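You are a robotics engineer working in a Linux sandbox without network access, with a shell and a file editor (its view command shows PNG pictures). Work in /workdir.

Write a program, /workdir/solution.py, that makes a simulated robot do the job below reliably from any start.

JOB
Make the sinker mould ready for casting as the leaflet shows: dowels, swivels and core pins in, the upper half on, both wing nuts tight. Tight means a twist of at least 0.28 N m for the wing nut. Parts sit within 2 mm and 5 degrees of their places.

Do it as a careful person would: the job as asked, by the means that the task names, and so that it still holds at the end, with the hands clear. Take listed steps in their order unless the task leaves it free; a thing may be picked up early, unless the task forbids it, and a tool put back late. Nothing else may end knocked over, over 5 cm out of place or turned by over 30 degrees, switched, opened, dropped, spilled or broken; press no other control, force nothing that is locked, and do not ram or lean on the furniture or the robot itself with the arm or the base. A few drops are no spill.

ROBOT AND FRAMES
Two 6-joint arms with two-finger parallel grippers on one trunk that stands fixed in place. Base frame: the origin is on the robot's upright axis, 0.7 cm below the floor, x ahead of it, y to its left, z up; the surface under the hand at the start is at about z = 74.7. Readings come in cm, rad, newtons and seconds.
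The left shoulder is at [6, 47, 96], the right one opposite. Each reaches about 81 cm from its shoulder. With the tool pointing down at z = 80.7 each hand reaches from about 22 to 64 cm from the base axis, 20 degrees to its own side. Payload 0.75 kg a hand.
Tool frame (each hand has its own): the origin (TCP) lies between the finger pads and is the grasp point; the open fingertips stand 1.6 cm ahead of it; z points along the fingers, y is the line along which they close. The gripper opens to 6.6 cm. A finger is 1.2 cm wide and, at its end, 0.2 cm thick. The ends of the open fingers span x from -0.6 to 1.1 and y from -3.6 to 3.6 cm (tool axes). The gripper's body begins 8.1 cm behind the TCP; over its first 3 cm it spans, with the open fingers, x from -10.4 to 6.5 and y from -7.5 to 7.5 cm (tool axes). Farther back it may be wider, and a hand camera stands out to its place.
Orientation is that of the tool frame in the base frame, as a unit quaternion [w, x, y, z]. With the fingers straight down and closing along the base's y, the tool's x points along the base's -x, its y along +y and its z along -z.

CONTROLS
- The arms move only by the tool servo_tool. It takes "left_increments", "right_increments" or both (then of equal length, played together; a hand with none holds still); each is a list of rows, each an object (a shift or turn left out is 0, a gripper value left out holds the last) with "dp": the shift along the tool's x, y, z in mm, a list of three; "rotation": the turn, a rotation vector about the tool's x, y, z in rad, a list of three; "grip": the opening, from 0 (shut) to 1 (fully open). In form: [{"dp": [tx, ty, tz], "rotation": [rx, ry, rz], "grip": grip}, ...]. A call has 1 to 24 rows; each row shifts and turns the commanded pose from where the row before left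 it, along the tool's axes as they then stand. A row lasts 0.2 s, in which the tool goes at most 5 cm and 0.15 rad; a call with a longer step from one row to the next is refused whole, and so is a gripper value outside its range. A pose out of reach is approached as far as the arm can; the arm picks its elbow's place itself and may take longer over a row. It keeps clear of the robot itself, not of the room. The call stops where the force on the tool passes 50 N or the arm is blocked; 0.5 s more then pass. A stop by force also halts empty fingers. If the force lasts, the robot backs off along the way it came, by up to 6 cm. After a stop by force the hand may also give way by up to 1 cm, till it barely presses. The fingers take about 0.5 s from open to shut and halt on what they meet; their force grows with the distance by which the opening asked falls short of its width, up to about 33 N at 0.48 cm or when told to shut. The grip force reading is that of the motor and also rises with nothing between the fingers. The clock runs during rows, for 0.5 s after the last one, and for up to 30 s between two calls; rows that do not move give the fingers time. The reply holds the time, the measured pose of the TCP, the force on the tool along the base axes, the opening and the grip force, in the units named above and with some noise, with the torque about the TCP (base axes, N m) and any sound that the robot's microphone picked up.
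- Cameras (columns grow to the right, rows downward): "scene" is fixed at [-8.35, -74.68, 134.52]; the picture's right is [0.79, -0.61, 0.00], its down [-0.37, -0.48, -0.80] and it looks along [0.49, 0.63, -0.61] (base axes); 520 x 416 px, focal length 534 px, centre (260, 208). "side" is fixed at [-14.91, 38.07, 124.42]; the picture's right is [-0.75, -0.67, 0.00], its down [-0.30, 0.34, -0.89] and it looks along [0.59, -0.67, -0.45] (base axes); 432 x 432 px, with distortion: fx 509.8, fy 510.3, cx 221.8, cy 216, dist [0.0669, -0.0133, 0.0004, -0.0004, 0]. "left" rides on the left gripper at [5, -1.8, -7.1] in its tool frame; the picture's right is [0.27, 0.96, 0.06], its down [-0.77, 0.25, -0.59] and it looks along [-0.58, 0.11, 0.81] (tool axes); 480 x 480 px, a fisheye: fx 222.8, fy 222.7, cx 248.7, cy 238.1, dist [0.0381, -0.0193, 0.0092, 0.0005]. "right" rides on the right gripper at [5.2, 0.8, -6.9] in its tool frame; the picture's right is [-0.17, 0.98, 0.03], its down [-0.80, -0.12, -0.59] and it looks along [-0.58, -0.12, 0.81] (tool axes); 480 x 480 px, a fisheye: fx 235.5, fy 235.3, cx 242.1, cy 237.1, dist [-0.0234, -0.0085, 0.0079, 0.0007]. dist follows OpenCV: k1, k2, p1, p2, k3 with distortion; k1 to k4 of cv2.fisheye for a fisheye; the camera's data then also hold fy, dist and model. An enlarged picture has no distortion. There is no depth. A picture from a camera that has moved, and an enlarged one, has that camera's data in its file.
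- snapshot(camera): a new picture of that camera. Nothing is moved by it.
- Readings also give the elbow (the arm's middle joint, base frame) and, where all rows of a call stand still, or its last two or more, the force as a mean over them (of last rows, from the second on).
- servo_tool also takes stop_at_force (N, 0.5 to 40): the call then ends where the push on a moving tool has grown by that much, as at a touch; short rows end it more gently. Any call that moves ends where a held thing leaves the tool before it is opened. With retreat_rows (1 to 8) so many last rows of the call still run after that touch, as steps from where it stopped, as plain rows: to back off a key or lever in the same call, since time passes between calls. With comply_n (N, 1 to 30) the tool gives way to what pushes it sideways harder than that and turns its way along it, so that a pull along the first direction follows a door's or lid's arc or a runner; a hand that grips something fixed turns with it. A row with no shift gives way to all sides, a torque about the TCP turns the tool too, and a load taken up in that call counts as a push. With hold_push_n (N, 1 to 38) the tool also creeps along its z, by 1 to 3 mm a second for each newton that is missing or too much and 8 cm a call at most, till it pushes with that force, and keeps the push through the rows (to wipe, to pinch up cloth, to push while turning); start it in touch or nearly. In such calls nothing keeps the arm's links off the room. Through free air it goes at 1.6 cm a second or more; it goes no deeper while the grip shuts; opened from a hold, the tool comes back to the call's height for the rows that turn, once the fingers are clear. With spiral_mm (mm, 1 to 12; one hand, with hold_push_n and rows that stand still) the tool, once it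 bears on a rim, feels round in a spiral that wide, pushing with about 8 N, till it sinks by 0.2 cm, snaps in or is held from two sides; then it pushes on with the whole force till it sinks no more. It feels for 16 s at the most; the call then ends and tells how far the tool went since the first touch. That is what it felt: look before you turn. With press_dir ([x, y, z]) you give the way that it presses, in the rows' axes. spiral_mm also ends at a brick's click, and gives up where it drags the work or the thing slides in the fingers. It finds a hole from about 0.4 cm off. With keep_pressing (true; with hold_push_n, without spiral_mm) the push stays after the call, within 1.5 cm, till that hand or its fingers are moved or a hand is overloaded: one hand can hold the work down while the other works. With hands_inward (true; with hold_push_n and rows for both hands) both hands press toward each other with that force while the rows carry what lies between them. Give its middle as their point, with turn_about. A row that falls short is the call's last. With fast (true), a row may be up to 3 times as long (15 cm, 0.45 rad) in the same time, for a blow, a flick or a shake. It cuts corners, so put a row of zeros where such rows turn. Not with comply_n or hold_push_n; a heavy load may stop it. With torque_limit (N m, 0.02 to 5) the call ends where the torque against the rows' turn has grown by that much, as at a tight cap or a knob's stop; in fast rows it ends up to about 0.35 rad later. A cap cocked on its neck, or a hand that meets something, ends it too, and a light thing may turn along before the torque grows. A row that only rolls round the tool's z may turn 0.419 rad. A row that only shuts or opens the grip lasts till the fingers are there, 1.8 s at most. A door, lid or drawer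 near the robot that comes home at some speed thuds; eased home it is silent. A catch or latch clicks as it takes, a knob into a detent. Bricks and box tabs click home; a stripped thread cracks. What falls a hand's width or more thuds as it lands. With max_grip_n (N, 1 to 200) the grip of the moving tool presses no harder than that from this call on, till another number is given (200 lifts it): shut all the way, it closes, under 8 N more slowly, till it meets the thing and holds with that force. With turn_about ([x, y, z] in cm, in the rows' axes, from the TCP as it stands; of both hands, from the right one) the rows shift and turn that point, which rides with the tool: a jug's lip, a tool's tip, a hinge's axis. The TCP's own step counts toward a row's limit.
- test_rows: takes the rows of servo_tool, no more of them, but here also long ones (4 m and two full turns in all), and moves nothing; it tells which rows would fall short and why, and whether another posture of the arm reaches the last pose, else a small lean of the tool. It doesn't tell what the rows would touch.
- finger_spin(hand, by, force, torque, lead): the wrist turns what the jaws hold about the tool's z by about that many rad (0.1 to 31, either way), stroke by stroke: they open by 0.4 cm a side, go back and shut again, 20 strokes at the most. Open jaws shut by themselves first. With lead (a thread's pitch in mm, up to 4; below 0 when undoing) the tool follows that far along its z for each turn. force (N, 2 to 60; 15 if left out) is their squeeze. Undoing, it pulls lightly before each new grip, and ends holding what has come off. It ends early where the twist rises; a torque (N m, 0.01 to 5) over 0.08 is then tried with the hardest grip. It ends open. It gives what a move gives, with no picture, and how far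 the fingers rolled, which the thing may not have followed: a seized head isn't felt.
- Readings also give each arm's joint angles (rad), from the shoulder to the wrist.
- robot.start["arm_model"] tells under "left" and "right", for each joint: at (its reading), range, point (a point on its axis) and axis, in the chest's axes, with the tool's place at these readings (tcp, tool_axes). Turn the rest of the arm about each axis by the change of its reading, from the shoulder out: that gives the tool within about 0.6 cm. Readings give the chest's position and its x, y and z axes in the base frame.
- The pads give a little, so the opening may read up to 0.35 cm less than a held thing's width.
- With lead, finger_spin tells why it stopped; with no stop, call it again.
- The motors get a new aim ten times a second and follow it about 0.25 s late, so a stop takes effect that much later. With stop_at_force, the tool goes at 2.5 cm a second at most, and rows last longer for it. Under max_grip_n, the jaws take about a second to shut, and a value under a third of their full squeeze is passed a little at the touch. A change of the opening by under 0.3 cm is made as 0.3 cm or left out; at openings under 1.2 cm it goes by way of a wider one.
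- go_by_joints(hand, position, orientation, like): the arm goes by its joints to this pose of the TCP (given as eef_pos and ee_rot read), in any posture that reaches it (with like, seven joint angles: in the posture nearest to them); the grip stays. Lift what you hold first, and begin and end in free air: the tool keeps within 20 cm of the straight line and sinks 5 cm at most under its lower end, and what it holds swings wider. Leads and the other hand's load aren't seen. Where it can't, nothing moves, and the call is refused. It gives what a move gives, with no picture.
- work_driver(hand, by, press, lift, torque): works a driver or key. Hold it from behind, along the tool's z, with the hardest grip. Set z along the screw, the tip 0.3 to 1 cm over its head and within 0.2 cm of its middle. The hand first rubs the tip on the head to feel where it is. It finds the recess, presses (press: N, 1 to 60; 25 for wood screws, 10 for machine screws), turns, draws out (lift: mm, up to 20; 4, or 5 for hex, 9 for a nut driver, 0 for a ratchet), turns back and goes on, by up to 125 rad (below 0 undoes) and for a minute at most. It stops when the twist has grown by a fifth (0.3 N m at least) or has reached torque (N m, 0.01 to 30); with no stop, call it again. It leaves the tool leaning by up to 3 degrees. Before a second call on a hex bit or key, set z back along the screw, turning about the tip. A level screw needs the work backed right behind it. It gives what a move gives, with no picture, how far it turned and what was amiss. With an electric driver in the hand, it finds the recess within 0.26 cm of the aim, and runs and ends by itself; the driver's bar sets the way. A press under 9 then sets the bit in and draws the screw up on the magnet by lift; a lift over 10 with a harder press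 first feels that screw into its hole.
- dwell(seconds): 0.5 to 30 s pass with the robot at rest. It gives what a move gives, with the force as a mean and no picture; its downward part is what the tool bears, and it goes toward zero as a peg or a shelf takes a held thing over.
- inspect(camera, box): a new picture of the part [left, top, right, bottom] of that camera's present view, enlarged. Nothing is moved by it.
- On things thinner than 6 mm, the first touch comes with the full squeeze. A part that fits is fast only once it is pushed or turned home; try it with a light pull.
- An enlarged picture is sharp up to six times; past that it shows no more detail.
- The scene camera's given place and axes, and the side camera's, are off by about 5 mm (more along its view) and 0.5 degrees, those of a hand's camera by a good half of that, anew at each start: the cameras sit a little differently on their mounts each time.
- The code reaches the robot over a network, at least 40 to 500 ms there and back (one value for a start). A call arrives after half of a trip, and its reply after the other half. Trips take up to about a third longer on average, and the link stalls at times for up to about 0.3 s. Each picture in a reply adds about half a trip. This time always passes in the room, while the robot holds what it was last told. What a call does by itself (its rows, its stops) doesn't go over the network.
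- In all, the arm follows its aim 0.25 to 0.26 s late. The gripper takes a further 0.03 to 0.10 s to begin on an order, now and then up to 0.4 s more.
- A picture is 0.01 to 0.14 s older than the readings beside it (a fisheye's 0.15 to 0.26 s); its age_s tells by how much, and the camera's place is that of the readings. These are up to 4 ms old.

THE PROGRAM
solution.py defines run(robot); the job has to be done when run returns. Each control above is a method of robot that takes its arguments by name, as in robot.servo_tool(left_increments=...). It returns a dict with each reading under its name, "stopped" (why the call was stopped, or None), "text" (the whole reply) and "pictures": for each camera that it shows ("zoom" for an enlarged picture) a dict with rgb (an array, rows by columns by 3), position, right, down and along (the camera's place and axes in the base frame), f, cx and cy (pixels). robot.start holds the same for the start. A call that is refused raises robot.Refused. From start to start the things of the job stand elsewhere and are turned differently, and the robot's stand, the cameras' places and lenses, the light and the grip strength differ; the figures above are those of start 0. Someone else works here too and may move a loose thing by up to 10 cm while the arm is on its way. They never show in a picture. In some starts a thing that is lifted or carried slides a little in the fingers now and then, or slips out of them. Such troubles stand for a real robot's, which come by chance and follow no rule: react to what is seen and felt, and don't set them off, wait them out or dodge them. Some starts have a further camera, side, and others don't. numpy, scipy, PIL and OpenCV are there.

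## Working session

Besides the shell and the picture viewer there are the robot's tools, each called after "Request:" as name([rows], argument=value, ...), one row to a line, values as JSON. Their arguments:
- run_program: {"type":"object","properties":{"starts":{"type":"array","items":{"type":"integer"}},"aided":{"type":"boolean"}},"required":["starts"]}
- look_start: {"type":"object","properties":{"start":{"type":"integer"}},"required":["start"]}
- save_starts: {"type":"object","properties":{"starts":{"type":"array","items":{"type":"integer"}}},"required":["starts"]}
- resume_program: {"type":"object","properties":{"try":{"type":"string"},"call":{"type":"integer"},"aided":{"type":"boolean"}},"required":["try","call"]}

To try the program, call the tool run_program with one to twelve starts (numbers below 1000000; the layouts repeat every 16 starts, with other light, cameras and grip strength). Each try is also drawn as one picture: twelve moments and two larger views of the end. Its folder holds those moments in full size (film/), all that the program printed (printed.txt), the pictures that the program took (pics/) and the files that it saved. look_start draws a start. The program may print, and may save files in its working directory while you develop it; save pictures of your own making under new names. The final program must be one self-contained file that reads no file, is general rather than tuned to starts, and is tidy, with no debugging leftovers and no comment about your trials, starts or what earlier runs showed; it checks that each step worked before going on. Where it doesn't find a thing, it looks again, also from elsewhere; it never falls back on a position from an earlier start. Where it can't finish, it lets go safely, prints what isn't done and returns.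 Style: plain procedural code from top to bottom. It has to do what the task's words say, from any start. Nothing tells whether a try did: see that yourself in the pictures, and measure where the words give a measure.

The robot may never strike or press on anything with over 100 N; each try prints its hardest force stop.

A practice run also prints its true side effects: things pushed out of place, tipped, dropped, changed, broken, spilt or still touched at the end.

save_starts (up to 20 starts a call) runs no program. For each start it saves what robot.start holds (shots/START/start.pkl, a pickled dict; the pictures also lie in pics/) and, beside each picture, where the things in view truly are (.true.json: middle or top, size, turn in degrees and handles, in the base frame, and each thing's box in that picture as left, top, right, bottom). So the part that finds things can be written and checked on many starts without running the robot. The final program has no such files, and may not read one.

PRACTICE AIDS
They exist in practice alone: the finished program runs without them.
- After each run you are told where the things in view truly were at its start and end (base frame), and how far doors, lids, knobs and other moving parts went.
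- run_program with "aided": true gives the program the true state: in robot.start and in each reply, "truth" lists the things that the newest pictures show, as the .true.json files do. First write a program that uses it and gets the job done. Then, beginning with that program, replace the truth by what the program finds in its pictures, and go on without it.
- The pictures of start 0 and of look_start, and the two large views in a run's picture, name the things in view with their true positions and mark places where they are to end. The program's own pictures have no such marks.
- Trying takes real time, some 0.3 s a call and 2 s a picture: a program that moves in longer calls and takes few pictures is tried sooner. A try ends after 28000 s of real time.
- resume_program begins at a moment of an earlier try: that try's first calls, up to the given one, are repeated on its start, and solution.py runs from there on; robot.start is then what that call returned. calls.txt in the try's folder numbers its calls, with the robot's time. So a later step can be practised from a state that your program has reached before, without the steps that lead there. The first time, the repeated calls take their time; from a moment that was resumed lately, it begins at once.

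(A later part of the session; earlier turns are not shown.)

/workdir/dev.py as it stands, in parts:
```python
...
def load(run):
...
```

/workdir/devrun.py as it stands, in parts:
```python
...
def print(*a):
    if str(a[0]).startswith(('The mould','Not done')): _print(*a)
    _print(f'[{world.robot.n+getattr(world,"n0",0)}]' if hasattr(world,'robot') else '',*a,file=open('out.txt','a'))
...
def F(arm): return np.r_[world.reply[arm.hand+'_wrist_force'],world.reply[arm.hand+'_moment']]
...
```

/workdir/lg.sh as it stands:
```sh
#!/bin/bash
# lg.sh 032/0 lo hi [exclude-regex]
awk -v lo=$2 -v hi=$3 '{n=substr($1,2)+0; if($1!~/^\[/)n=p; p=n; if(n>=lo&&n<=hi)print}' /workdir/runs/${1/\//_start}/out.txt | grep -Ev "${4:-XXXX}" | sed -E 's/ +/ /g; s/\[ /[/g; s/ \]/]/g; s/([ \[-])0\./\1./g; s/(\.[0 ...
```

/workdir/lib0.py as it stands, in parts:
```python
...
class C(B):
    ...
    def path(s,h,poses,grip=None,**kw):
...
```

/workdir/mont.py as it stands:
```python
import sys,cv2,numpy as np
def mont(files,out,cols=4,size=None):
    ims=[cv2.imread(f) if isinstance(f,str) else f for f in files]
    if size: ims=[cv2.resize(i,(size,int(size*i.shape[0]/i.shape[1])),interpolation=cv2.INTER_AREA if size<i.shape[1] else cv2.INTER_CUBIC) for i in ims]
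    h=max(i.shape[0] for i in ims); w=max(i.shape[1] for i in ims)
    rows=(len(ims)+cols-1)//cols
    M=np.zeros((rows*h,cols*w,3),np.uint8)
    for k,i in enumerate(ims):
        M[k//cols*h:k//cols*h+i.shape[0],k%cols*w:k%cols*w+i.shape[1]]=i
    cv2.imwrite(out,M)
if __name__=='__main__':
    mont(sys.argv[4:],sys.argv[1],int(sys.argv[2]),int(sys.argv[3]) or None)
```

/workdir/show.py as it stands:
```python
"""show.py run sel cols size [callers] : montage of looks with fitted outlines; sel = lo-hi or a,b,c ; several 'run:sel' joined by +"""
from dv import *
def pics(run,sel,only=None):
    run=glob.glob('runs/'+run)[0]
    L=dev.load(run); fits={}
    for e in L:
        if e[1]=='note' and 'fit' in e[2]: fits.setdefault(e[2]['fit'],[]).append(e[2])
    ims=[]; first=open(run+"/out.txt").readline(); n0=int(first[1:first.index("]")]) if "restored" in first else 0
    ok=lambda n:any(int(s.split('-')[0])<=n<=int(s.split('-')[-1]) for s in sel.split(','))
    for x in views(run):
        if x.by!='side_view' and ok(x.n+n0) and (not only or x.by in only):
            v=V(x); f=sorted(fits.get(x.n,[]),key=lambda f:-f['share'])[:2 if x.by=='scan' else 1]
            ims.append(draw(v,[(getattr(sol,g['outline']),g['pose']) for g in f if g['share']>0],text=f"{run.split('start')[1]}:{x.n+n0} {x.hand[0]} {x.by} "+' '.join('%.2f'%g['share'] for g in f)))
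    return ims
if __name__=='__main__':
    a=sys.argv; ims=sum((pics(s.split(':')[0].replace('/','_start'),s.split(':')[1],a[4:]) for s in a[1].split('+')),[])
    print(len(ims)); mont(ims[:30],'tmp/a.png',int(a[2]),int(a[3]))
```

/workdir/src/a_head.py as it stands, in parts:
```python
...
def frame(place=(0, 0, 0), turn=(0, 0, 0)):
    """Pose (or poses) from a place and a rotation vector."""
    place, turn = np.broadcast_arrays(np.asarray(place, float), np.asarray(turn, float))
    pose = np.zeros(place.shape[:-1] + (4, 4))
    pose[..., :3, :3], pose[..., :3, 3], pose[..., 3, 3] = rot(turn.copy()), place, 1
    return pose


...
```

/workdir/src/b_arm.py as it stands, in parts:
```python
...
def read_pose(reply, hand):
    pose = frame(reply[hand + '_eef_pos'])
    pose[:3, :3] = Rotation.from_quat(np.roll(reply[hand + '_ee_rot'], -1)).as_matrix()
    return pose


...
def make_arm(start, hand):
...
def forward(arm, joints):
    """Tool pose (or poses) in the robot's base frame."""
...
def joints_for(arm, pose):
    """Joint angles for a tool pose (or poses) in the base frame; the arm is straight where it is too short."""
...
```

```bash
cd /workdir; for s in 1 2 4 9; do echo == $s; ./lg.sh 033/$s 60 9999 "settle|candid|sight|seen|down|rolled| nut \[| mould|held|leafl|gripp|rub|press" | head -14; done; ./lg.sh 033/1 225 290 "settle|mould|held" | head -40
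```

```text
== 1
[173] PLAN dowel left .0 final .76 [.73 .31 2.23 .03 .6 -.81] [.69 .77 1.28 .04 1.09 -.07] [-6.9 2.1]
[200] top [. -.052 1.662] .71 1.7 ('T', [45.6, 14.0, 77.6], -104.0, 3)
[213] top [. -.007 1.479] .09 1.51 ('T', [45.6, 14.0, 77.4], -105.0, 4)
[213] TROUBLE the dowel is not home
[411] PLAN dowel right .14 final .76 [.88 .71 1.5 -.29 1.19 2.29] [.89 .95 .96 -.14 .99 .39] [7.1 1.9]
[443] top [-. -.024 1.839] .34 1.88 ('T', [45.7, -.4, 77.8], -73.0, 1)
[443] TROUBLE the dowel is not home
[528] STOP ["right hand out of reach, approached as far as the arm can: row 8 (row 8: the arm would meet the robot's body; short by .4 cm and .017 rad)"]
[531] TROUBLE no hand can bring the dowel to its place
[531] TROUBLE no hand can bring the dowel to its place
[531] TROUBLE no hand can bring the dowel to its place
[531] TROUBLE no hand can bring the dowel to its place
[531] TROUBLE no hand can bring the dowel to its place
[531] TROUBLE no hand can bring the dowel to its place
== 2
[134] PLAN dowel left .04 final .83 [1.01 .77 1.35 .08 .82 -.61] [.74 .88 1.07 -.12 .97 .27] [-7.7 2.1]
[162] top [. .009 1.987] .18 1.87 ('T', [51.2, 9.6, 78.4], -72.0, 11)
[162] TROUBLE the dowel is not home
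[339] PLAN dowel left .77 final .83 [.69 1.05 .96 .02 .37 -.12] [.85 1.05 .9 .16 .45 -.32] [7.5 1.9]
[367] top [-.001 -.052 1.778] .77 1.67 ('T', [52.5, -6.0, 77.6], 32.0, 2)
[379] top [.001 -.057 1.728] .74 1.62 ('T', [52.5, -6.0, 77.6], 31.0, 3)
[573] Not done: not every dowel is in place
[574] real 688 cpu 57
== 4
[130] PLAN dowel right .13 final .79 [.68 .84 1.18 -. 1.09 .67] [.57 .92 .97 .07 1.19 .01] [7.3 2.1]
[163] top [.001 .03 1.715] .86 1.7 ('T', [53.4, -14.5, 77.7], 48.0, 0)
[175] top [-. .025 1.715] .82 1.7 ('T', [53.4, -14.5, 77.7], 48.0, 0)
[175] PLAN dowel left .37 final .79 [1.32 .67 1.63 -.77 .85 1.83] [.87 .99 .92 -.34 .75 .53] [-7.5 1.7]
[207] top [-. -. 1.509] .0 1.5 ('T', [51.4, .4, 77.9], 83.0, 90)
[207] TROUBLE the dowel is not home
[211] TROUBLE no hand can bring the dowel to its place
[211] TROUBLE no hand can bring the dowel to its place
[211] TROUBLE no hand can bring the dowel to its place
[211] TROUBLE no hand can bring the dowel to its place
[211] TROUBLE no hand can bring the dowel to its place
[211] TROUBLE no hand can bring the dowel to its place
[211] TROUBLE no hand can bring the dowel to its place
[211] TROUBLE no hand can bring the dowel to its place
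== 9
[142] PLAN dowel left .0 final .75 [.59 .85 1.24 .05 1.05 -.74] [.7 .59 1.67 .05 .87 .15] [-6.9 2.]
[180] top [. -.056 2.314] .66 2.39 ('T', [39.8, 17.8, 76.8], -80.0, 2)
[196] top [. -.047 1.922] .41 1.99 ('T', [39.8, 17.8, 76.5], -81.0, 4)
[196] TROUBLE the dowel is not home
[342] PLAN dowel left .1 final .75 [1.13 .96 1.03 .01 .83 .09] [.77 .48 1.94 -.28 .46 .76] [-7.1 1.8]
[387] TROUBLE the dowel does not go in
[424] PLAN dowel left .1 final .75 [1.13 .96 1.02 .02 .84 .08] [.77 .48 1.94 -.28 .46 .76] [-7.1 1.8]
[427] TROUBLE the dowel is not where it was
[439] PLAN dowel left 1.37 final .75 [1.07 .84 1.42 .44 .38 2.51] [.51 1.07 1.11 1.18 1.29 -2.15] [6.2 2.7]
[468] top [. .051 1.97] .47 2.04 ('T', [43.3, 4.1, 76.4], 166.0, 2)
[486] top [-. -.042 1.787] .4 1.85 ('T', [43.3, 4.1, 76.3], 167.0, 3)
[486] TROUBLE the dowel is not home
[582] PLAN dowel left .04 final .75 [.87 .89 1.05 .1 1.1 -.48] [.71 .54 1.77 .02 .71 .18] [-6.9 2.]
[584] TROUBLE the dowel is not where it was
[229] candidate dowel .71
[231] seen dowel [6.737 1.218 1.469] [-.747 -.624 -. .001 -.001 -.] .16
[231] candidate dowel .9
[233] seen dowel [18.088 5.95 -2.321] [.716 .353 . . -. -.003] .46
[233] candidate dowel .66
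[236] seen dowel [1.959 -2.58 -1.773] [.069 .89 -. . .001 .032] .2
[236] candidate dowel .81
[239] seen dowel [7.478 3.707 -2.321] [-.377 .42 . -. . .] .39
[239] candidate dowel .65
[242] seen dowel [1.955 -2.559 -1.773] [.064 .911 -. . . .033] .2
[259] candidate dowel .61
[261] seen dowel [21.539 4.856 -1.234] [-.478 -.128 . -. -. -.] .14
[261] candidate dowel .57
[263] seen dowel [18.043 6.049 -2.321] [.636 .202 -. . -. -.003] .39
[263] candidate dowel .57
[265] seen dowel [18.006 6.015 -2.321] [.022 -.037 -. -. . -.001] .41
[282] candidate dowel .61
[285] candidate dowel .87
[287] seen dowel [33.452 -22.446 -2.321] [-.113 .523 . -. -. .003] .2
[287] candidate dowel .83
[289] seen dowel [28.204 -22.944 -2.321] [-.05 .032 -. . . -.008] .41
[289] candidate dowel .86
```

```bash
cd /workdir && ./lg.sh 033/2 146 162 | head -30;  ./lg.sh 033/4 190 207 "settle"; ./lg.sh 033/9 355 387 settle;  python3 show.py 033/1:195-213,440-443+033/2:158-162+033/9:175-196,465-486+033/4:160-163,205-207 5 330 side
```

```text
[147] held [.006 -.045 .018 .026 .031 -.002] .88 .88 .7 w [-.002 -.045 -.019] ('T', [34.3, .8, 79.8], -136.0, 0)
[149] held [.037 .031 -.007 -.019 -.013 .004] .92 .92 .7 w [-.046 -.017 -.002] ('T', [51.4, 9.3, 81.5], -76.0, 3)
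[150] mould [-.012 .066 -.013 -.001 . .] .92
[151] settle [.05 .083 -.417] [. .2 -.3] 1.4
[152] settle [.015 -.046 -.321] [-.4 .4 .1] .3
[153] settle [-.004 .009 .079] [-.6 .6 .4] -.6
[155] press 10 [-.077 -.092 -.264] -.329 [2.2, -2.4, 10.8]
[156] press 15 [-.269 -.411 -.664] -.993 [2.9, -2.6, 14.1]
[162] mould [.067 .015 .004 -. -. -.001] .8
[162] top [. .009 1.987] .18 1.87 ('T', [51.2, 9.6, 78.4], -72.0, 11)
[162] TROUBLE the dowel is not home
[191] held [.004 -.014 -.001 .002 .006 -.002] .88 .88 .65 w [.009 -.011 -.001] ('T', [52.4, .2, 81.3], 39.0, 2)
[192] mould [.008 .027 .026 .001 -.002 -.001] .89
[198] press 10 [-.056 -.133 -.14] .051 [-1.9, 2.0, 14.3]
[199] rub [.057 .015 .128 .004 .007 -.005] .029 [-4.5, 5.0, 7.2]
[200] press 10 [-.1 -.237 -.342] -.313 [1.3, -1.8, 14.6]
[201] press 15 [-.413 -.736 -1.242] -1.555 [-1.0, 1.1, 15.2]
[207] mould [.063 .004 -.031 -. -. .] .82
[207] top [-. -. 1.509] .0 1.5 ('T', [51.4, .4, 77.9], 83.0, 90)
[207] TROUBLE the dowel is not home
[356] held [-.008 .002 -.007 -.005 .007 .002] .86 .86 .62 w [.004 .004 .009] ('T', [32.2, -8.8, 77.9], 55.0, 1)
[358] held [-.004 -.007 -.004 .001 -.006 -.001] .85 .85 .62 w [.007 -.001 .005] ('T', [39.6, 17.6, 80.1], 100.0, 1)
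[359] mould [-.011 .036 .017 -.002 -.001 .] .88
[376] press 10 [.325 .13 -.049] .311 [18.4, -15.8, 5.6]
[377] rub [.276 .005 .193 .002 -.002 -.001] .354 [10.7, -10.1, 2.4]
[378] press 10 [.294 -.007 -.054] .3 [18.9, -17.0, 10.7]
[380] rub [.273 -.082 .171 .007 -.01 -.009] .321 [15.1, -13.7, 4.5]
[381] press 10 [.265 -.126 -.011] .31 [17.8, -17.9, 12.0]
[383] rub [.296 -.213 .1 .004 -.009 -.007] .26 [17.5, -17.7, -2.6]
[384] press 10 [.232 -.314 -.012] .248 [16.2, -18.1, 13.7]
[386] rub [.252 -.36 .091 -.005 . -.01] .189 [11.5, -14.4, 7.2]
[387] press 10 [.249 -.358 -.02] .169 [14.6, -18.7, 12.4]
[387] TROUBLE the dowel does not go in
10
```

View /workdir/tmp/a.png

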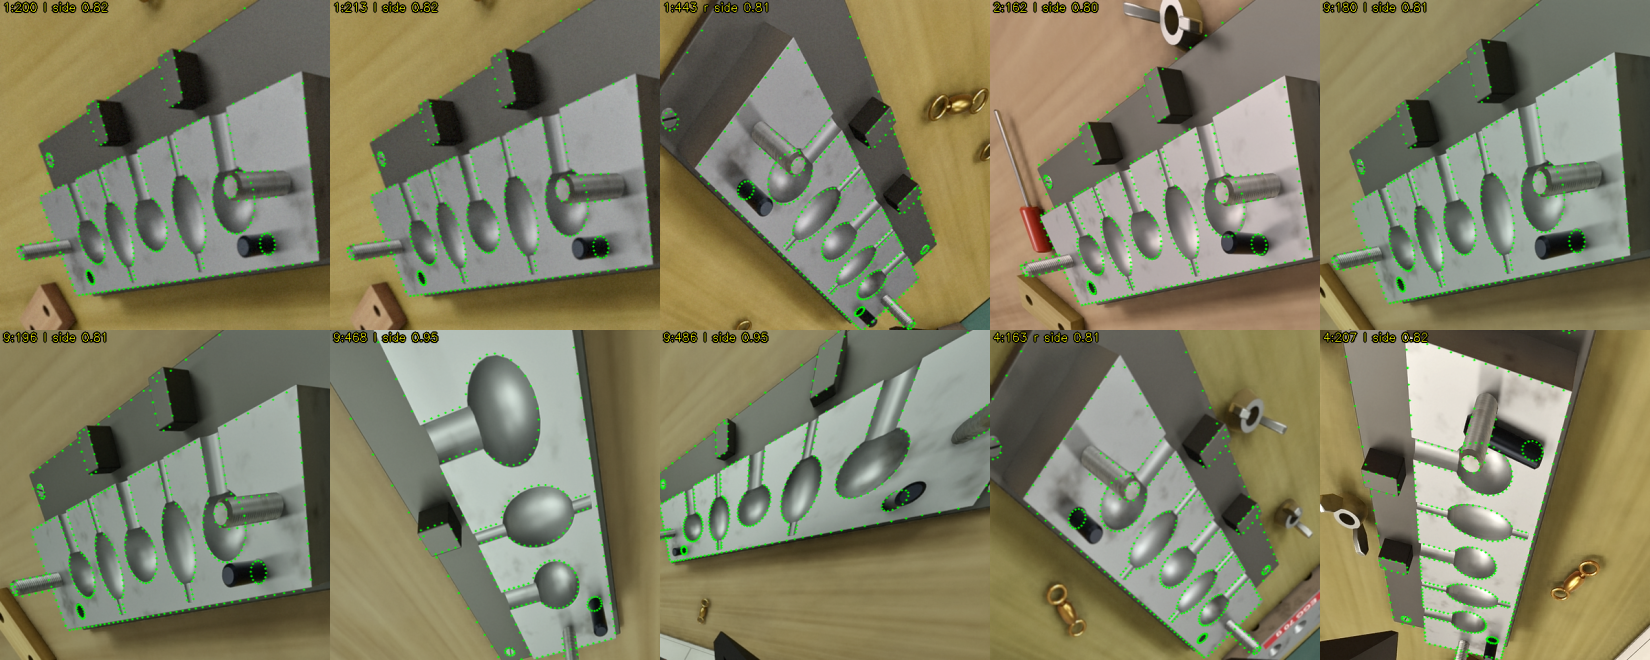

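```bash
cd /workdir; ./lg.sh 033/0 60 9999 | grep -E "PLAN|TROUB|sits|release| top|lid \[" | cut -c1-140; echo; ./lg.sh 033/5 60 9999 | grep -E "PLAN|TROUB|sits|release| top" | cut -c1-140| head -34
```

```text
[132] PLAN dowel right .0 final .73 [1.01 .76 1.36 -.01 1.03 2.1] [.59 .72 1.38 -.01 1.05 .37] [6.8 2.1]
[158] top [. -.051 2.164] .74 2.3 ('T', [47.3, -19.5, 78.0], 11.0, 1)
[172] top [. -.059 1.509] .76 1.61 ('T', [47.3, -19.5, 77.4], 11.0, 4)
[172] PLAN dowel right .16 final .73 [-.07 .5 1.93 .45 .78 1.2] [.67 .94 .99 .31 1.1 1.9] [-6.3 1.9]
[209] top [-. .023 2.109] .76 2.24 ('T', [48.0, -5.9, 78.1], -6.0, 5)
[228] top [-. -.062 1.94] .54 2.06 ('T', [48.0, -5.8, 77.8], -7.0, 3)
[242] top [-. -.059 1.793] .62 1.91 ('T', [48.0, -5.8, 77.8], -7.0, 4)
[259] top [.001 -.057 1.571] .85 1.67 ('T', [48.0, -5.8, 77.4], -8.0, 2)
[259] PLAN swivel right .0 final .82 [.51 .62 1.7 . .83 -2.23] [.73 .79 1.28 -.01 1.09 .78] [. -1.5]
[285] release [-.022 .016 .339 -.002 .004 .002] .32
[290] sits swivel [-.005 .001 -.001 .002 -.007 .021] .92 ('T', [44.1, -12.4, 77.3], -92.0, 0)
[290] PLAN swivel right .01 final .82 [.97 .71 1.52 -. .93 .41] [.81 .92 1.02 -.01 1.22 -2.29] [-5.5 -2.1]
[315] release [.041 -.063 .424 -. -.007 .] .4
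[320] sits swivel [.028 -.013 -.002 -.001 -.001 -.008] .85 ('T', [44.4, -7.0, 77.3], -93.0, 0)
[320] PLAN swivel right .1 final .82 [1.02 1.01 .94 -.15 1.04 .7] [.72 .6 1.66 -.22 .76 .91] [5.5 -1.7]
[346] release [.003 .061 .462 .007 -.005 -.005] .4
[351] sits swivel [-.027 .058 -. . .008 .001] .95 ('T', [43.9, -17.9, 77.3], -93.0, 0)
[351] PLAN core pin right .0 final 1.32 [.47 .46 2.03 -. .66 .58] [.8 .81 1.25 -.01 1.09 .84] [-2.7 -3.8]
[373] release [-.002 -.027 .007 .009 .006 .002] .0
[378] sits core pin [.008 -.034 -.001 . -. .011] .96 ('T', [44.4, -9.7, 77.3], -93.0, 0)
[378] PLAN core pin right .0 final 1.32 [.1 .29 2.37 -. .49 -1.31] [.77 .73 1.41 -.1 1.1 -2.28] [2.6 -4.4]
[399] release [-.015 -.103 .033 -.001 .003 .004] .0
[404] sits core pin [.055 -.089 -.001 -.004 . .01] .99 ('T', [44.0, -15.2, 77.3], -92.0, 0)
[413] PLAN upper half left 1.33 relay 5.26 [.92 .78 1.37 -.16 .95 1.3] [1.21 .98 .99 . 1.09 -.41] [-4.5 -20.1]
[427] TROUBLE stopped in row 18 (left hand): the held thing left the tool; the commanded pose is now the measured one
[435] PLAN upper half right .0 final 5.26 [1.11 .7 1.53 -.01 .92 -.63] [.72 .82 1.19 -.01 1.14 -.81] [-.3 .]
[467] lid [-.035 .04 .072 -.004 -.002 -.001] .95
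[467] PLAN wing nut right .0 final 1.55 [.19 .36 2.25 -.01 .56 .6] [.6 .61 1.49 -.01 1.05 -.93] [7.7 .]
[566] PLAN wing nut right .06 final 1.55 [.98 .56 1.84 -.3 .63 1.1] [.78 .86 1.03 .1 1.08 -.53] [-8.1 .]
[568] TROUBLE the wing nut is not where it was

[109] PLAN dowel left .05 final .74 [.99 .93 1.03 -.02 .98 .01] [.74 .88 1.07 -.09 1.01 .32] [-6.9 1.9]
[138] top [. -.017 2.016] .71 2.12 ('T', [50.1, 9.0, 77.9], 104.0, 0)
[155] top [. -.052 1.493] .74 1.57 ('T', [50.1, 9.0, 77.4], 105.0, 4)
[155] PLAN dowel right .11 final .74 [.86 .9 1.11 -.37 1.22 1.99] [.79 .93 1. -.12 .9 .26] [6.9 1.8]
[189] top [.001 -.026 1.583] .83 1.66 ('T', [51.0, -5.0, 77.4], 167.0, 0)
[202] top [-. -.008 1.551] .8 1.63 ('T', [51.0, -5.0, 77.4], 168.0, 0)
[202] PLAN swivel left .02 final .83 [1. .52 1.91 -.13 .67 -2.22] [.81 .92 1.01 -.11 1.16 -2.22] [-5.5 -2.2]
[206] TROUBLE the swivel is not where it was
[213] PLAN swivel left .02 final .83 [1.1 .6 1.75 .08 .87 .88] [.81 .92 1.01 -.11 1.16 -2.22] [-5.5 -2.2]
[235] release [.037 -.001 .333 .004 . .] .28
[240] sits swivel [.018 -.09 -.001 .003 .01 .008] .8 ('T', [46.6, 7.2, 77.3], -86.0, 0)
[240] PLAN swivel right .14 final .83 [1.12 .98 .99 .06 1.35 .5] [.88 .97 .92 -.21 1.1 -2.23] [5.5 -2.3]
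[263] release [.018 -.038 .431 -.002 -.001 .] .32
[268] sits swivel [-.005 -.105 -.001 -. -.01 .007] .84 ('T', [47.2, -3.8, 77.3], 94.0, 0)
[268] PLAN swivel left .58 final 4.18 [.63 1.02 .99 .23 .66 -.43] [.72 .9 1.15 .5 .8 -1.1] [-.2 -1.8]
[287] TROUBLE stopped in row 9 (left hand): the held thing left the tool; the commanded pose is now the measured one
[300] PLAN swivel left .22 final .83 [.94 .9 1.21 .47 .89 1.81] [.96 .98 .95 -.44 1.04 -1.92] [-. -2.5]
[324] release [-.061 .029 .468 .006 .004 .003] .36
[329] sits swivel [-.032 -.161 -.002 .002 .01 -.001] .7 ('T', [46.8, 1.8, 77.3], 94.0, 0)
[329] TROUBLE the swivel does not sit in its groove
[329] PLAN swivel left 2.12 final 1.21 [.93 .92 1.05 -.27 .96 -2.33] [.93 .91 1.06 -.27 .95 -2.33] [-.2 -3.9]
[360] release [-.107 .092 .046 .003 .001 .01] .0
[365] sits swivel [.02 .21 -.002 -.005 .005 -.032] .83 ('T', [47.2, 1.8, 77.3], 92.0, 0)
[365] TROUBLE the swivel does not sit in its groove
[365] PLAN swivel left 2.19 final 1.21 [.98 .95 1.02 -.45 1. -1.92] [.99 .95 1.01 -.46 1.02 -1.88] [-. -4.]
[388] release [-.037 .03 .011 .005 -.004 .001] .0
[393] sits swivel [-.007 .046 -.001 . -.127 -.003] .74 ('T', [47.0, 1.8, 77.3], 93.0, 0)
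[393] PLAN core pin right .0 final 1.33 [.56 .42 2.11 -.03 .6 1.78] [.79 .95 1.02 .28 .96 .59] [3.1 -3.9]
[421] release [-.254 .261 .698 .025 .019 -.009] .08
[426] sits core pin [-.889 .077 . . . -.106] .43 ('T', [46.5, -.6, 77.7], 156.0, 90)
[426] TROUBLE the core pin does not sit in its groove
[518] PLAN core pin right .03 final 1.33 [.89 .83 1.29 -.03 1.12 .12] [.85 .91 1.07 .08 .91 -2.38] [3. -4.6]
[531] TROUBLE stopped in row 10 (right hand): the held thing left the tool; the commanded pose is now the measured one
[632] PLAN core pin right .01 final 1.33 [.83 .91 1.12 .05 1.19 2.31] [.79 .95 1.02 .28 .96 .59] [3.1 -3.9]
```

```bash
cd /workdir; ./lg.sh 033/5 400 426; ./lg.sh 033/5 632 9999 "settle|candid|seen" | head; ./lg.sh 033/0 566 600 "candid"; ./lg.sh 033/0 210 242 settle; python3 show.py 033/0:568-574+033/5:400-426,650-700 5 330 still_there check_hold scan mould_here
```

```text
[400] settle [-.074 .244 -.012] [.1 .1 .3] .7
[401] settle [-.017 .126 -.022] [-.2 . -.8] -1.0
[402] settle [.227 -.225 -.173] [-.1 -.3 .3] 1.4
[403] settle [.058 .017 .037] [-.1 -.1 .2] -1.0
[404] gripped 1.21 1.33 [.06 .001 .038] [.028 -.066 -.088 .003 -.001 -.004]
[406] held [.003 .018 .008 -.001 -.008 -.003] 1.0 1.0 1.21 w [-.008 .016 -.008] ('T', [36.7, -31.0, 79.5], -159.0, 0)
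[408] held [-.006 -.019 .005 .001 -.001 -.002] .91 .91 1.21 w [.016 .006 -.011] ('T', [47.4, -1.3, 79.8], -87.0, 19)
[409] mould [-.028 .005 -.008 .002 .001 .001] .87
[410] settle [-.214 .082 -.103] [.5 .4 -.] .7
[411] settle [-.15 -.053 .149] [-.1 -.2 .2] .5
[412] settle [.033 .045 .058] [.1 -.6 -.2] -1.4
[413] settle [.23 -.318 -.579] [-.6 -.2 .3] 4.4
[414] settle [.248 -.343 -.577] [-.9 -.6 .3] 3.9
[415] settle [.241 -.328 -.567] [-1.1 -.8 .4] 3.8
[416] settle [.241 -.328 -.567] [-1.3 -1. .5] 4.8
[417] settle [.242 -.33 -.556] [-1.4 -1. .5] 5.6
[418] settle [.252 -.33 -.557] [-1.4 -1. .5] 4.5
[419] settle [.254 -.33 -.557] [-1.4 -1.1 .5] 4.2
[420] settle [.254 -.321 -.568] [-1.4 -1.1 .5] 4.1
[421] release [-.254 .261 .698 .025 .019 -.009] .08
[426] mould [-.036 .003 -.011 -.001 .002 -.001] .89
[426] sits core pin [-.889 .077 . . . -.106] .43 ('T', [46.5, -.6, 77.7], 156.0, 90)
[426] TROUBLE the core pin does not sit in its groove
[632] PLAN core pin right .01 final 1.33 [.83 .91 1.12 .05 1.19 2.31] [.79 .95 1.02 .28 .96 .59] [3.1 -3.9]
[649] gripped 1.22 1.33 [-.012 -.105 -.038] [.052 -.094 .049 .011 -.013 .004]
[651] held [.005 .014 .003 -.002 -.002 -.002] .97 .97 1.22 w [-.005 .013 -.004] ('T', [41.2, -10.2, 79.1], -176.0, 0)
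[653] held [.019 -.005 .005 -.002 .002 -.006] .82 .82 1.22 w [.003 -.019 -.007] ('T', [47.5, -.9, 80.6], -86.0, 26)
[654] mould [-.04 .008 -.019 .002 .002 .001] .88
[667] release [-.046 -.003 .413 -.001 .029 .002] .04
[672] mould [-.021 -.009 .001 -.001 .001 -.] .87
[672] sits core pin [.135 .528 . .001 . .26] .64 ('T', [44.5, -.3, 76.8], -48.0, 69)
[672] TROUBLE the core pin does not sit in its groove
[678] PLAN core pin right .59 final 1.33 [1.01 .81 1.39 -.51 .65 1.36] [.98 .91 1.14 -.28 .57 1.18] [-2.3 -4.3]
[566] PLAN wing nut right .06 final 1.55 [.98 .56 1.84 -.3 .63 1.1] [.78 .86 1.03 .1 1.08 -.53] [-8.1 .]
[568] seen wing nut [.907 -12.866 -2.593] [. . . . . .] .0
[568] TROUBLE the wing nut is not where it was
[215] press 8 [-.091 .009 -.02] 2.252 [2.2, 2.5, 15.0]
[216] press 20.0 [-.122 -.06 .04] 2.243 [-.7, -.6, 21.9]
[217] press 32.0 [-.107 -.028 -.05] 2.142 [1.7, 4.0, 31.0]
[218] press 38.6 [-.097 -.027 .05] 2.143 [7.4, 6.0, 35.0]
[219] press 42.80 [-.101 -.019 .01] 2.102 [2.6, 3.5, 37.4]
[220] press 45.56 [-.107 -.035 .02] 2.072 [2.5, 4.4, 38.5]
[221] press 46 [-.105 -.044 .04] 2.062 [3.5, 3.1, 37.9]
[222] press 46 [-.108 -.035 .04] 2.052 [6.0, 4.2, 36.8]
[223] press 46 [-.108 -.045 .03] 2.032 [6.7, 6.0, 36.7]
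[228] mould [-.005 -.04 -.014 .001 .001 -.001] .96
[228] top [-. -.062 1.94] .54 2.06 ('T', [48.0, -5.8, 77.8], -7.0, 3)
[234] press 8 [.09 -.092 .05] 1.993 [1.8, 2.1, 8.8]
[235] press 20.0 [.148 -.091 .069] 2.012 [4.5, 3.2, 17.5]
[236] press 32.0 [.161 -.089 .05] 2.012 [4.6, 5.2, 25.5]
[237] press 41.9 [.157 -.067 -.] 1.962 [7.5, 5.6, 39.7]
[242] mould [.011 -.058 -.02 .001 .001 -.001] .95
[242] top [-. -.059 1.793] .62 1.91 ('T', [48.0, -5.8, 77.8], -7.0, 4)
16
```

View /workdir/tmp/a.png

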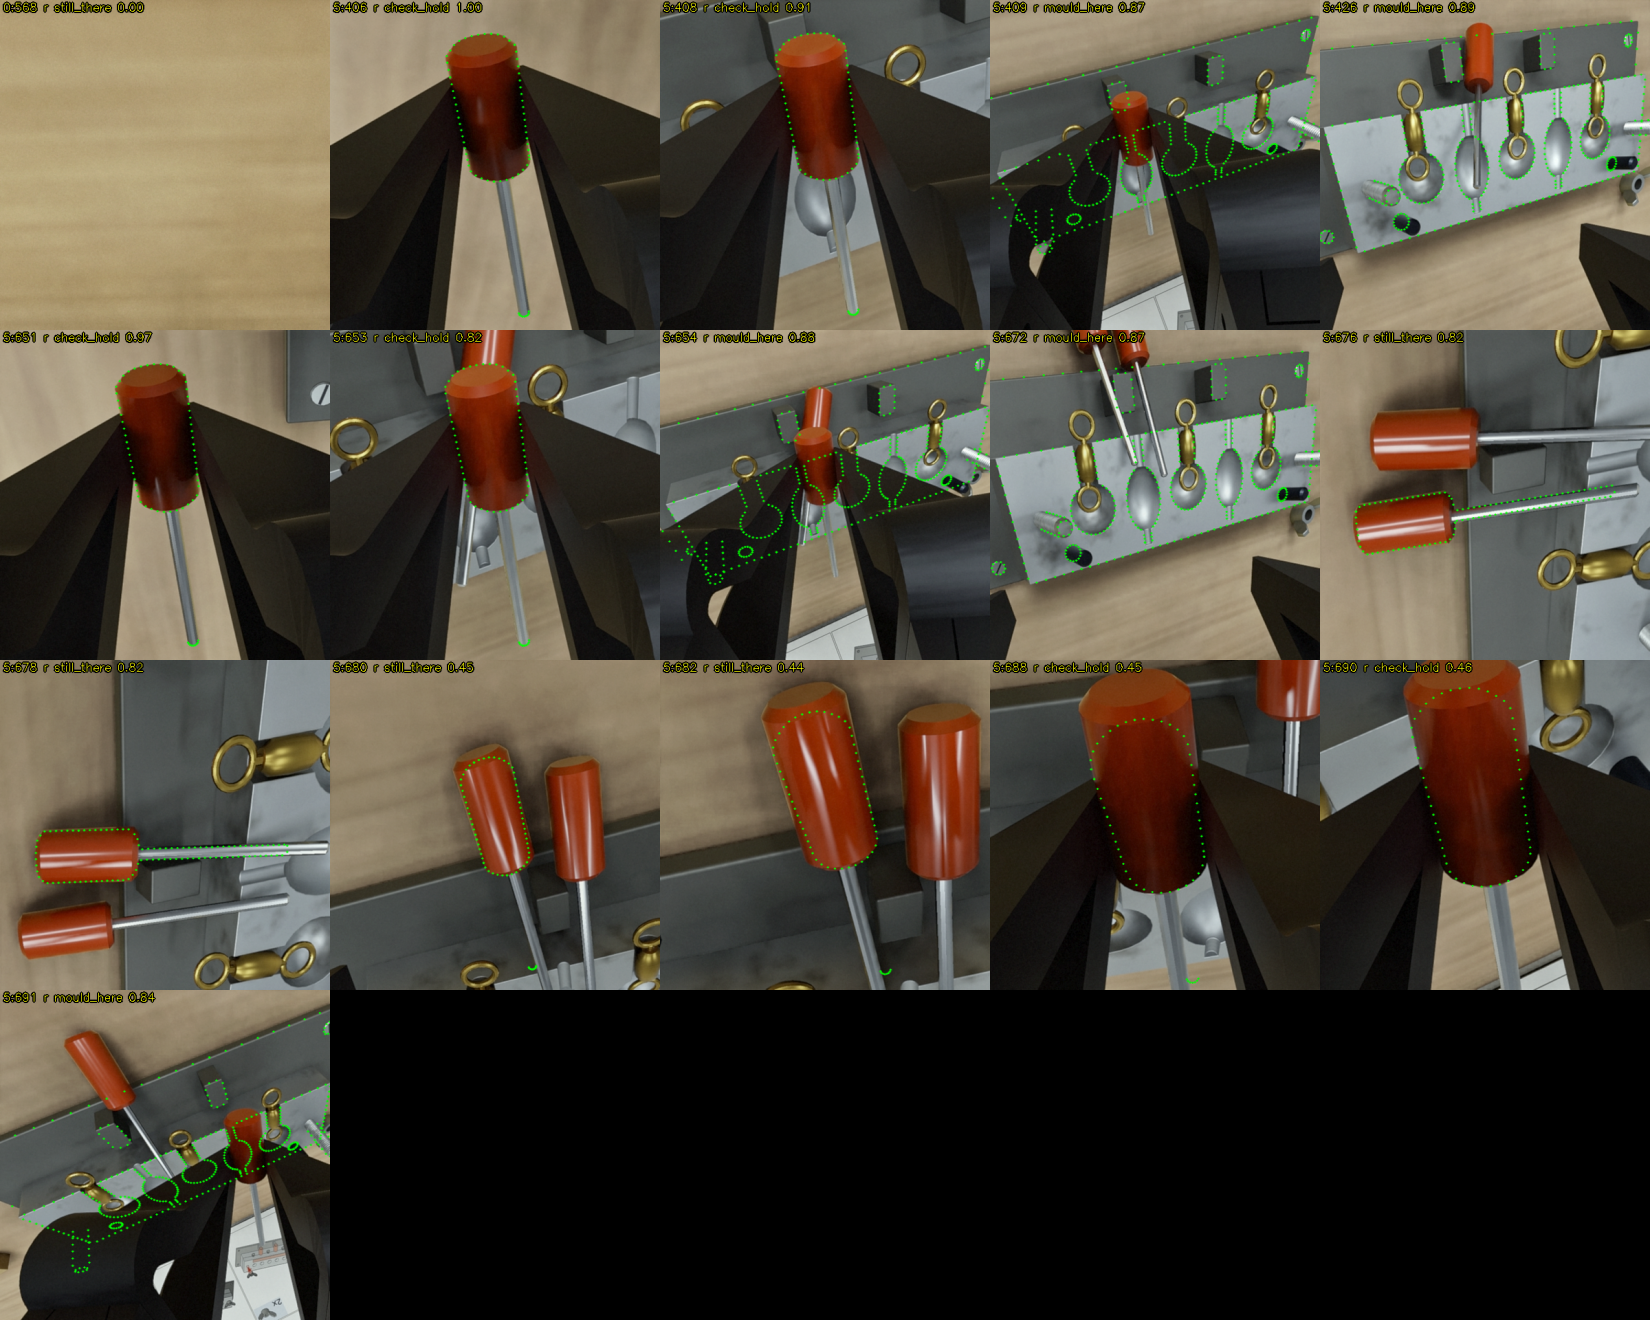

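```bash
cd /workdir && cat > slips.py <<'E'
from dv import *
for run in sorted(glob.glob('runs/'+sys.argv[1]+'*')):
    L=[e for e in dev.load(run) if e[1]=='servo_tool' and 'stopped' in e[3]]
    for i,e in enumerate(L):
        if 'left the tool' in (e[3]['stopped'] or ''):
            h='left' if 'left_increments' in e[2] else 'right'; rows=e[2][h+'_increments']
            if rows[0]['grip']>0: continue
            j=i
            while L[j-1][2].get(h+'_increments',[{'grip':1}])[0]['grip']==0: j-=1
            print(run[5:],e[0],e[3]['stopped'][11:18],len(rows),'grasp',L[j][3][h+'_eef_pos'],L[j][3][h+'_gripper_force'],'slip',e[3][h+'_eef_pos'],'dt',round(e[3]['time_s']-L[j][3]['time_s'],1),e[3][h+'_finger_gap'],e[3][h+'_wrist_force'],[l for l in e[3]['text'].split('\n') if 'sound' in l or 'heard' in l])
E
python3 slips.py 03; ./lg.sh 033/5 287 302 "settle" | head -8;  ./lg.sh 033/0 421 437 "settle"; python3 show.py 033/0:428-437,570-669 6 270 scan
```

```text
032_start0 992 row 5 ( 5 grasp [46.35, -4.57, 81.41] 32.5 slip [46.56, -4.43, 85.23] dt 1.5 0.0 [0.2, 0.5, -1.0] []
033_start0 427 row 18  22 grasp [39.31, 7.74, 76.7] 32.5 slip [28.59, -5.69, 83.15] dt 11.1 0.0 [2.2, -3.5, -0.3] []
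033_start5 287 row 9 ( 9 grasp [56.9, 6.79, 76.32] 32.6 slip [46.49, 1.91, 81.49] dt 4.4 0.0 [-2.2, 2.1, -0.1] []
033_start5 531 row 10  24 grasp [37.77, -8.68, 76.41] 32.1 slip [40.82, -4.57, 89.47] dt 4.2 0.0 [0.8, 0.0, -1.1] []
[287] STOP stopped in row 9 (left hand): the held thing left the tool; the commanded pose is now the measured one []
[287] TROUBLE stopped in row 9 (left hand): the held thing left the tool; the commanded pose is now the measured one
[296] candidate swivel .75
[300] seen swivel [4.308 -15.344 -2.213] [.162 -.079 -.001 -.004 -.006 .042] .86
[300] PLAN swivel left .22 final .83 [.94 .9 1.21 .47 .89 1.81] [.96 .98 .95 -.44 1.04 -1.92] [-. -2.5]
[421] gripped 5.24 5.26 [.006 -.011 -.006] [.108 .046 -.014 .005 -.001 -.002]
[422] heave .64 [. -.049 .003 .004 -.012 -.002]
[423] heave 1.28 [.002 -.049 .02 .002 -.011 .003]
[424] heave 2.10 [.004 -.048 .02 .001 -.013 .007]
[426] held [.015 .025 .006 -.001 .003 -.001] .97 .97 5.24 w [-.019 -.022 -.008] ('T', [35.2, 13.0, 85.6], 17.0, 1)
[427] STOP stopped in row 18 (left hand): the held thing left the tool; the commanded pose is now the measured one []
[427] TROUBLE stopped in row 18 (left hand): the held thing left the tool; the commanded pose is now the measured one
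[433] candidate upper half 1.0
[435] seen upper half [-6.587 -19.081 -2.596] [-.023 -.058 -.002 -.001 -.002 .001] 1.0
[435] PLAN upper half right .0 final 5.26 [1.11 .7 1.53 -.01 .92 -.63] [.72 .82 1.19 -.01 1.14 -.81] [-.3 .]
[437] seen upper half [-6.506 -19.066 -2.61] [.081 .015 -.014 -.008 -. .003] .97
0Traceback (most recent call last):
  File "/workdir/show.py", line 17, in <module>
    print(len(ims)); mont(ims[:30],'tmp/a.png',int(a[2]),int(a[3]))
                     ~~~~^^^^^^^^^^^^^^^^^^^^^^^^^^^^^^^^^^^^^^^^^^
  File "/workdir/mont.py", line 5, in mont
    h=max(i.shape[0] for i in ims); w=max(i.shape[1] for i in ims)
ValueError: max() iterable argument is empty
```

View /workdir/tmp/a.png

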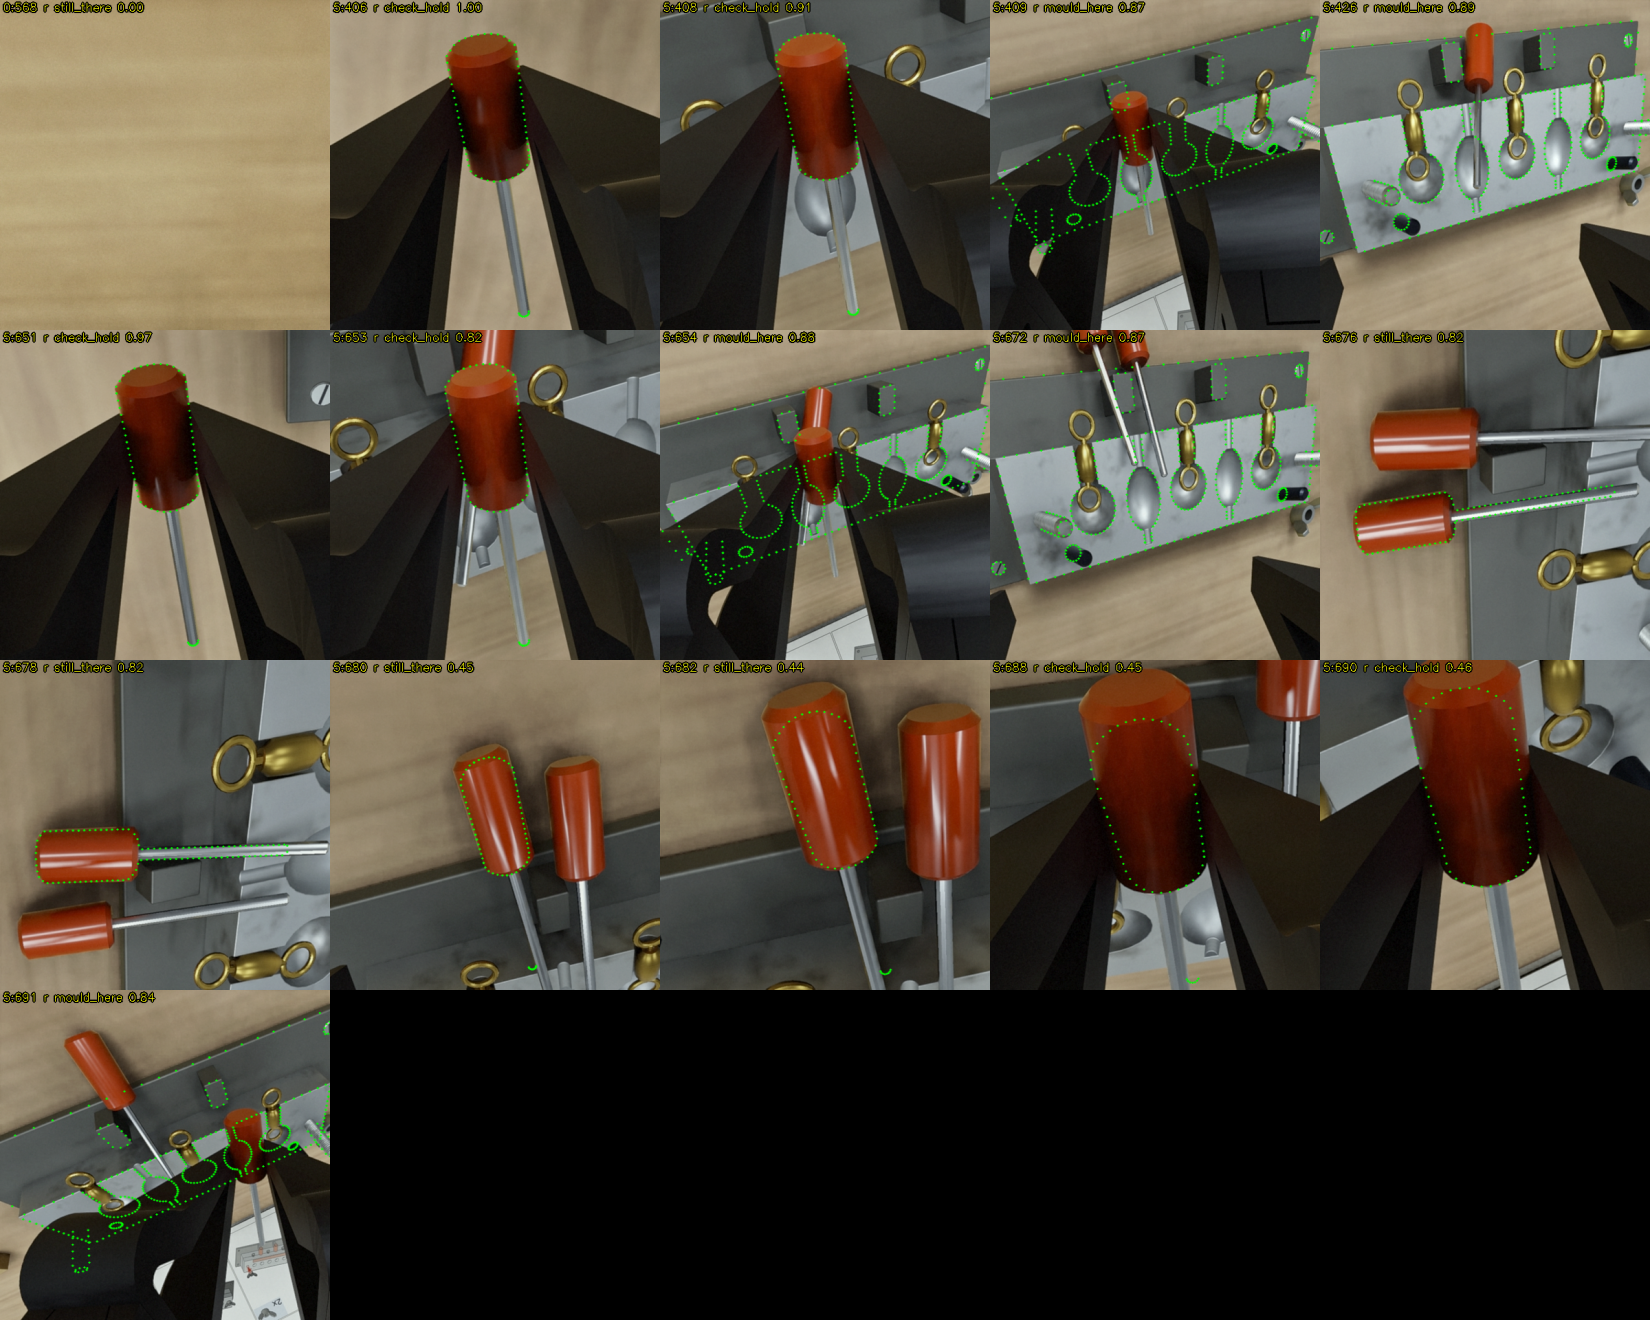

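```bash
cd /workdir && cat > fr.py <<'E'
from dv import *
def track(run):
    L=dev.load(run); st=L[0][3]; out={}
    for h in ('left','right'):
        arm=make_arm(st,h); P=read_pose(st,h); rows=[]
        for e in L:
            if e[1]=='servo_tool' and h+'_increments' in e[2] and 'stopped' in e[3]:
                A=[P]
                for r in e[2][h+'_increments']: P=P@frame(np.array(r['dp'])/10,r['rotation']); A.append(P)
                q=np.delete(e[3][h+'_joint angles'],2); stop=bool(e[3]['stopped'])
                if stop: P=forward(arm,q)
                rows.append(SimpleNamespace(n=e[0],aim=joints_for(arm,P),path=joints_for(arm,np.array(A)),q=q,stop=stop,F=np.array(e[3][h+'_wrist_force']),gap=e[3][h+'_finger_gap'],grip=r['grip'],arm=arm))
        out[h]=rows
    return out
if __name__=='__main__':
  for run in sorted(glob.glob('runs/033*')):
    for h,R in track(run).items():
        s=''
        for j in range(5):
            b=[]
            for a,c,d in zip(R,R[1:],R[2:]):
                m1,m2=c.q[j]-a.q[j],d.q[j]-c.q[j]
                mono=lambda x:abs(np.diff(x.path[:,j]).sum())>.95*abs(np.diff(x.path[:,j])).sum()
                if not(c.stop or d.stop) and m1*m2<0 and min(abs(m1),abs(m2))>.002 and max(abs(c.F[2]),abs(d.F[2]))<3 and mono(c) and mono(d) and abs(d.q-c.q).max()<.3 and not(c.grip==0 and c.gap>5):
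                    b.append(((d.aim[j]-d.q[j])-(c.aim[j]-c.q[j]))/2*np.sign(m2)*1000)
            s+=' | %2d %4.1f±%.1f'%(len(b),np.median(b),1.5*np.median(abs(b-np.median(b)))) if b else ' | -'
        print(run[5:],h[0],s)
E
python3 fr.py
```

```text
033_start0 l  |  1  0.6±0.0 | - |  1  6.6±0.0 |  1  4.0±0.0 |  2 -1.7±5.7
033_start0 r  |  7 -0.6±1.3 | 10  9.7±6.4 | 30  5.1±2.3 | 36  2.2±1.8 | 39  3.2±4.2
033_start1 l  | 13  0.6±0.9 |  8 12.1±3.0 | 14  5.3±4.8 | 11  2.6±1.1 | 15  3.0±2.8
033_start1 r  | 23  2.1±2.3 | 11 14.0±1.5 | 15  6.2±3.6 | 19  2.4±2.1 | 12  3.9±2.9
033_start2 l  | 12  1.3±1.9 |  9 13.2±3.0 | 11  5.2±3.1 | 20  1.1±1.8 | 14  1.0±4.4
033_start2 r  | 26  2.3±1.2 | 15 10.7±3.6 | 26  6.8±2.5 | 20  2.0±2.4 | 17  3.0±3.5
033_start4 l  |  4  1.1±0.9 |  1 12.7±0.0 |  4  4.0±2.3 |  8  1.0±3.2 |  7  1.5±1.8
033_start4 r  |  8  1.8±1.1 |  4  9.6±1.9 | 11  2.4±7.1 |  7  1.3±0.6 |  7  1.4±5.4
033_start5 l  | 10  1.5±1.1 |  4 10.6±4.2 | 24  4.9±3.3 | 30  2.5±1.7 | 30  0.2±2.4
033_start5 r  |  4  3.2±1.9 |  2 12.2±2.1 | 17  5.2±3.7 | 20  2.4±2.2 | 12  3.8±3.7
033_start9 l  | 30  1.8±2.0 | 20 13.5±5.7 | 41  6.3±3.1 | 47  2.3±2.4 | 41  2.7±3.6
033_start9 r  | 22  2.7±0.6 |  6 10.8±2.9 | 27  7.4±2.5 | 33  2.8±1.1 | 30  1.4±2.5
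```

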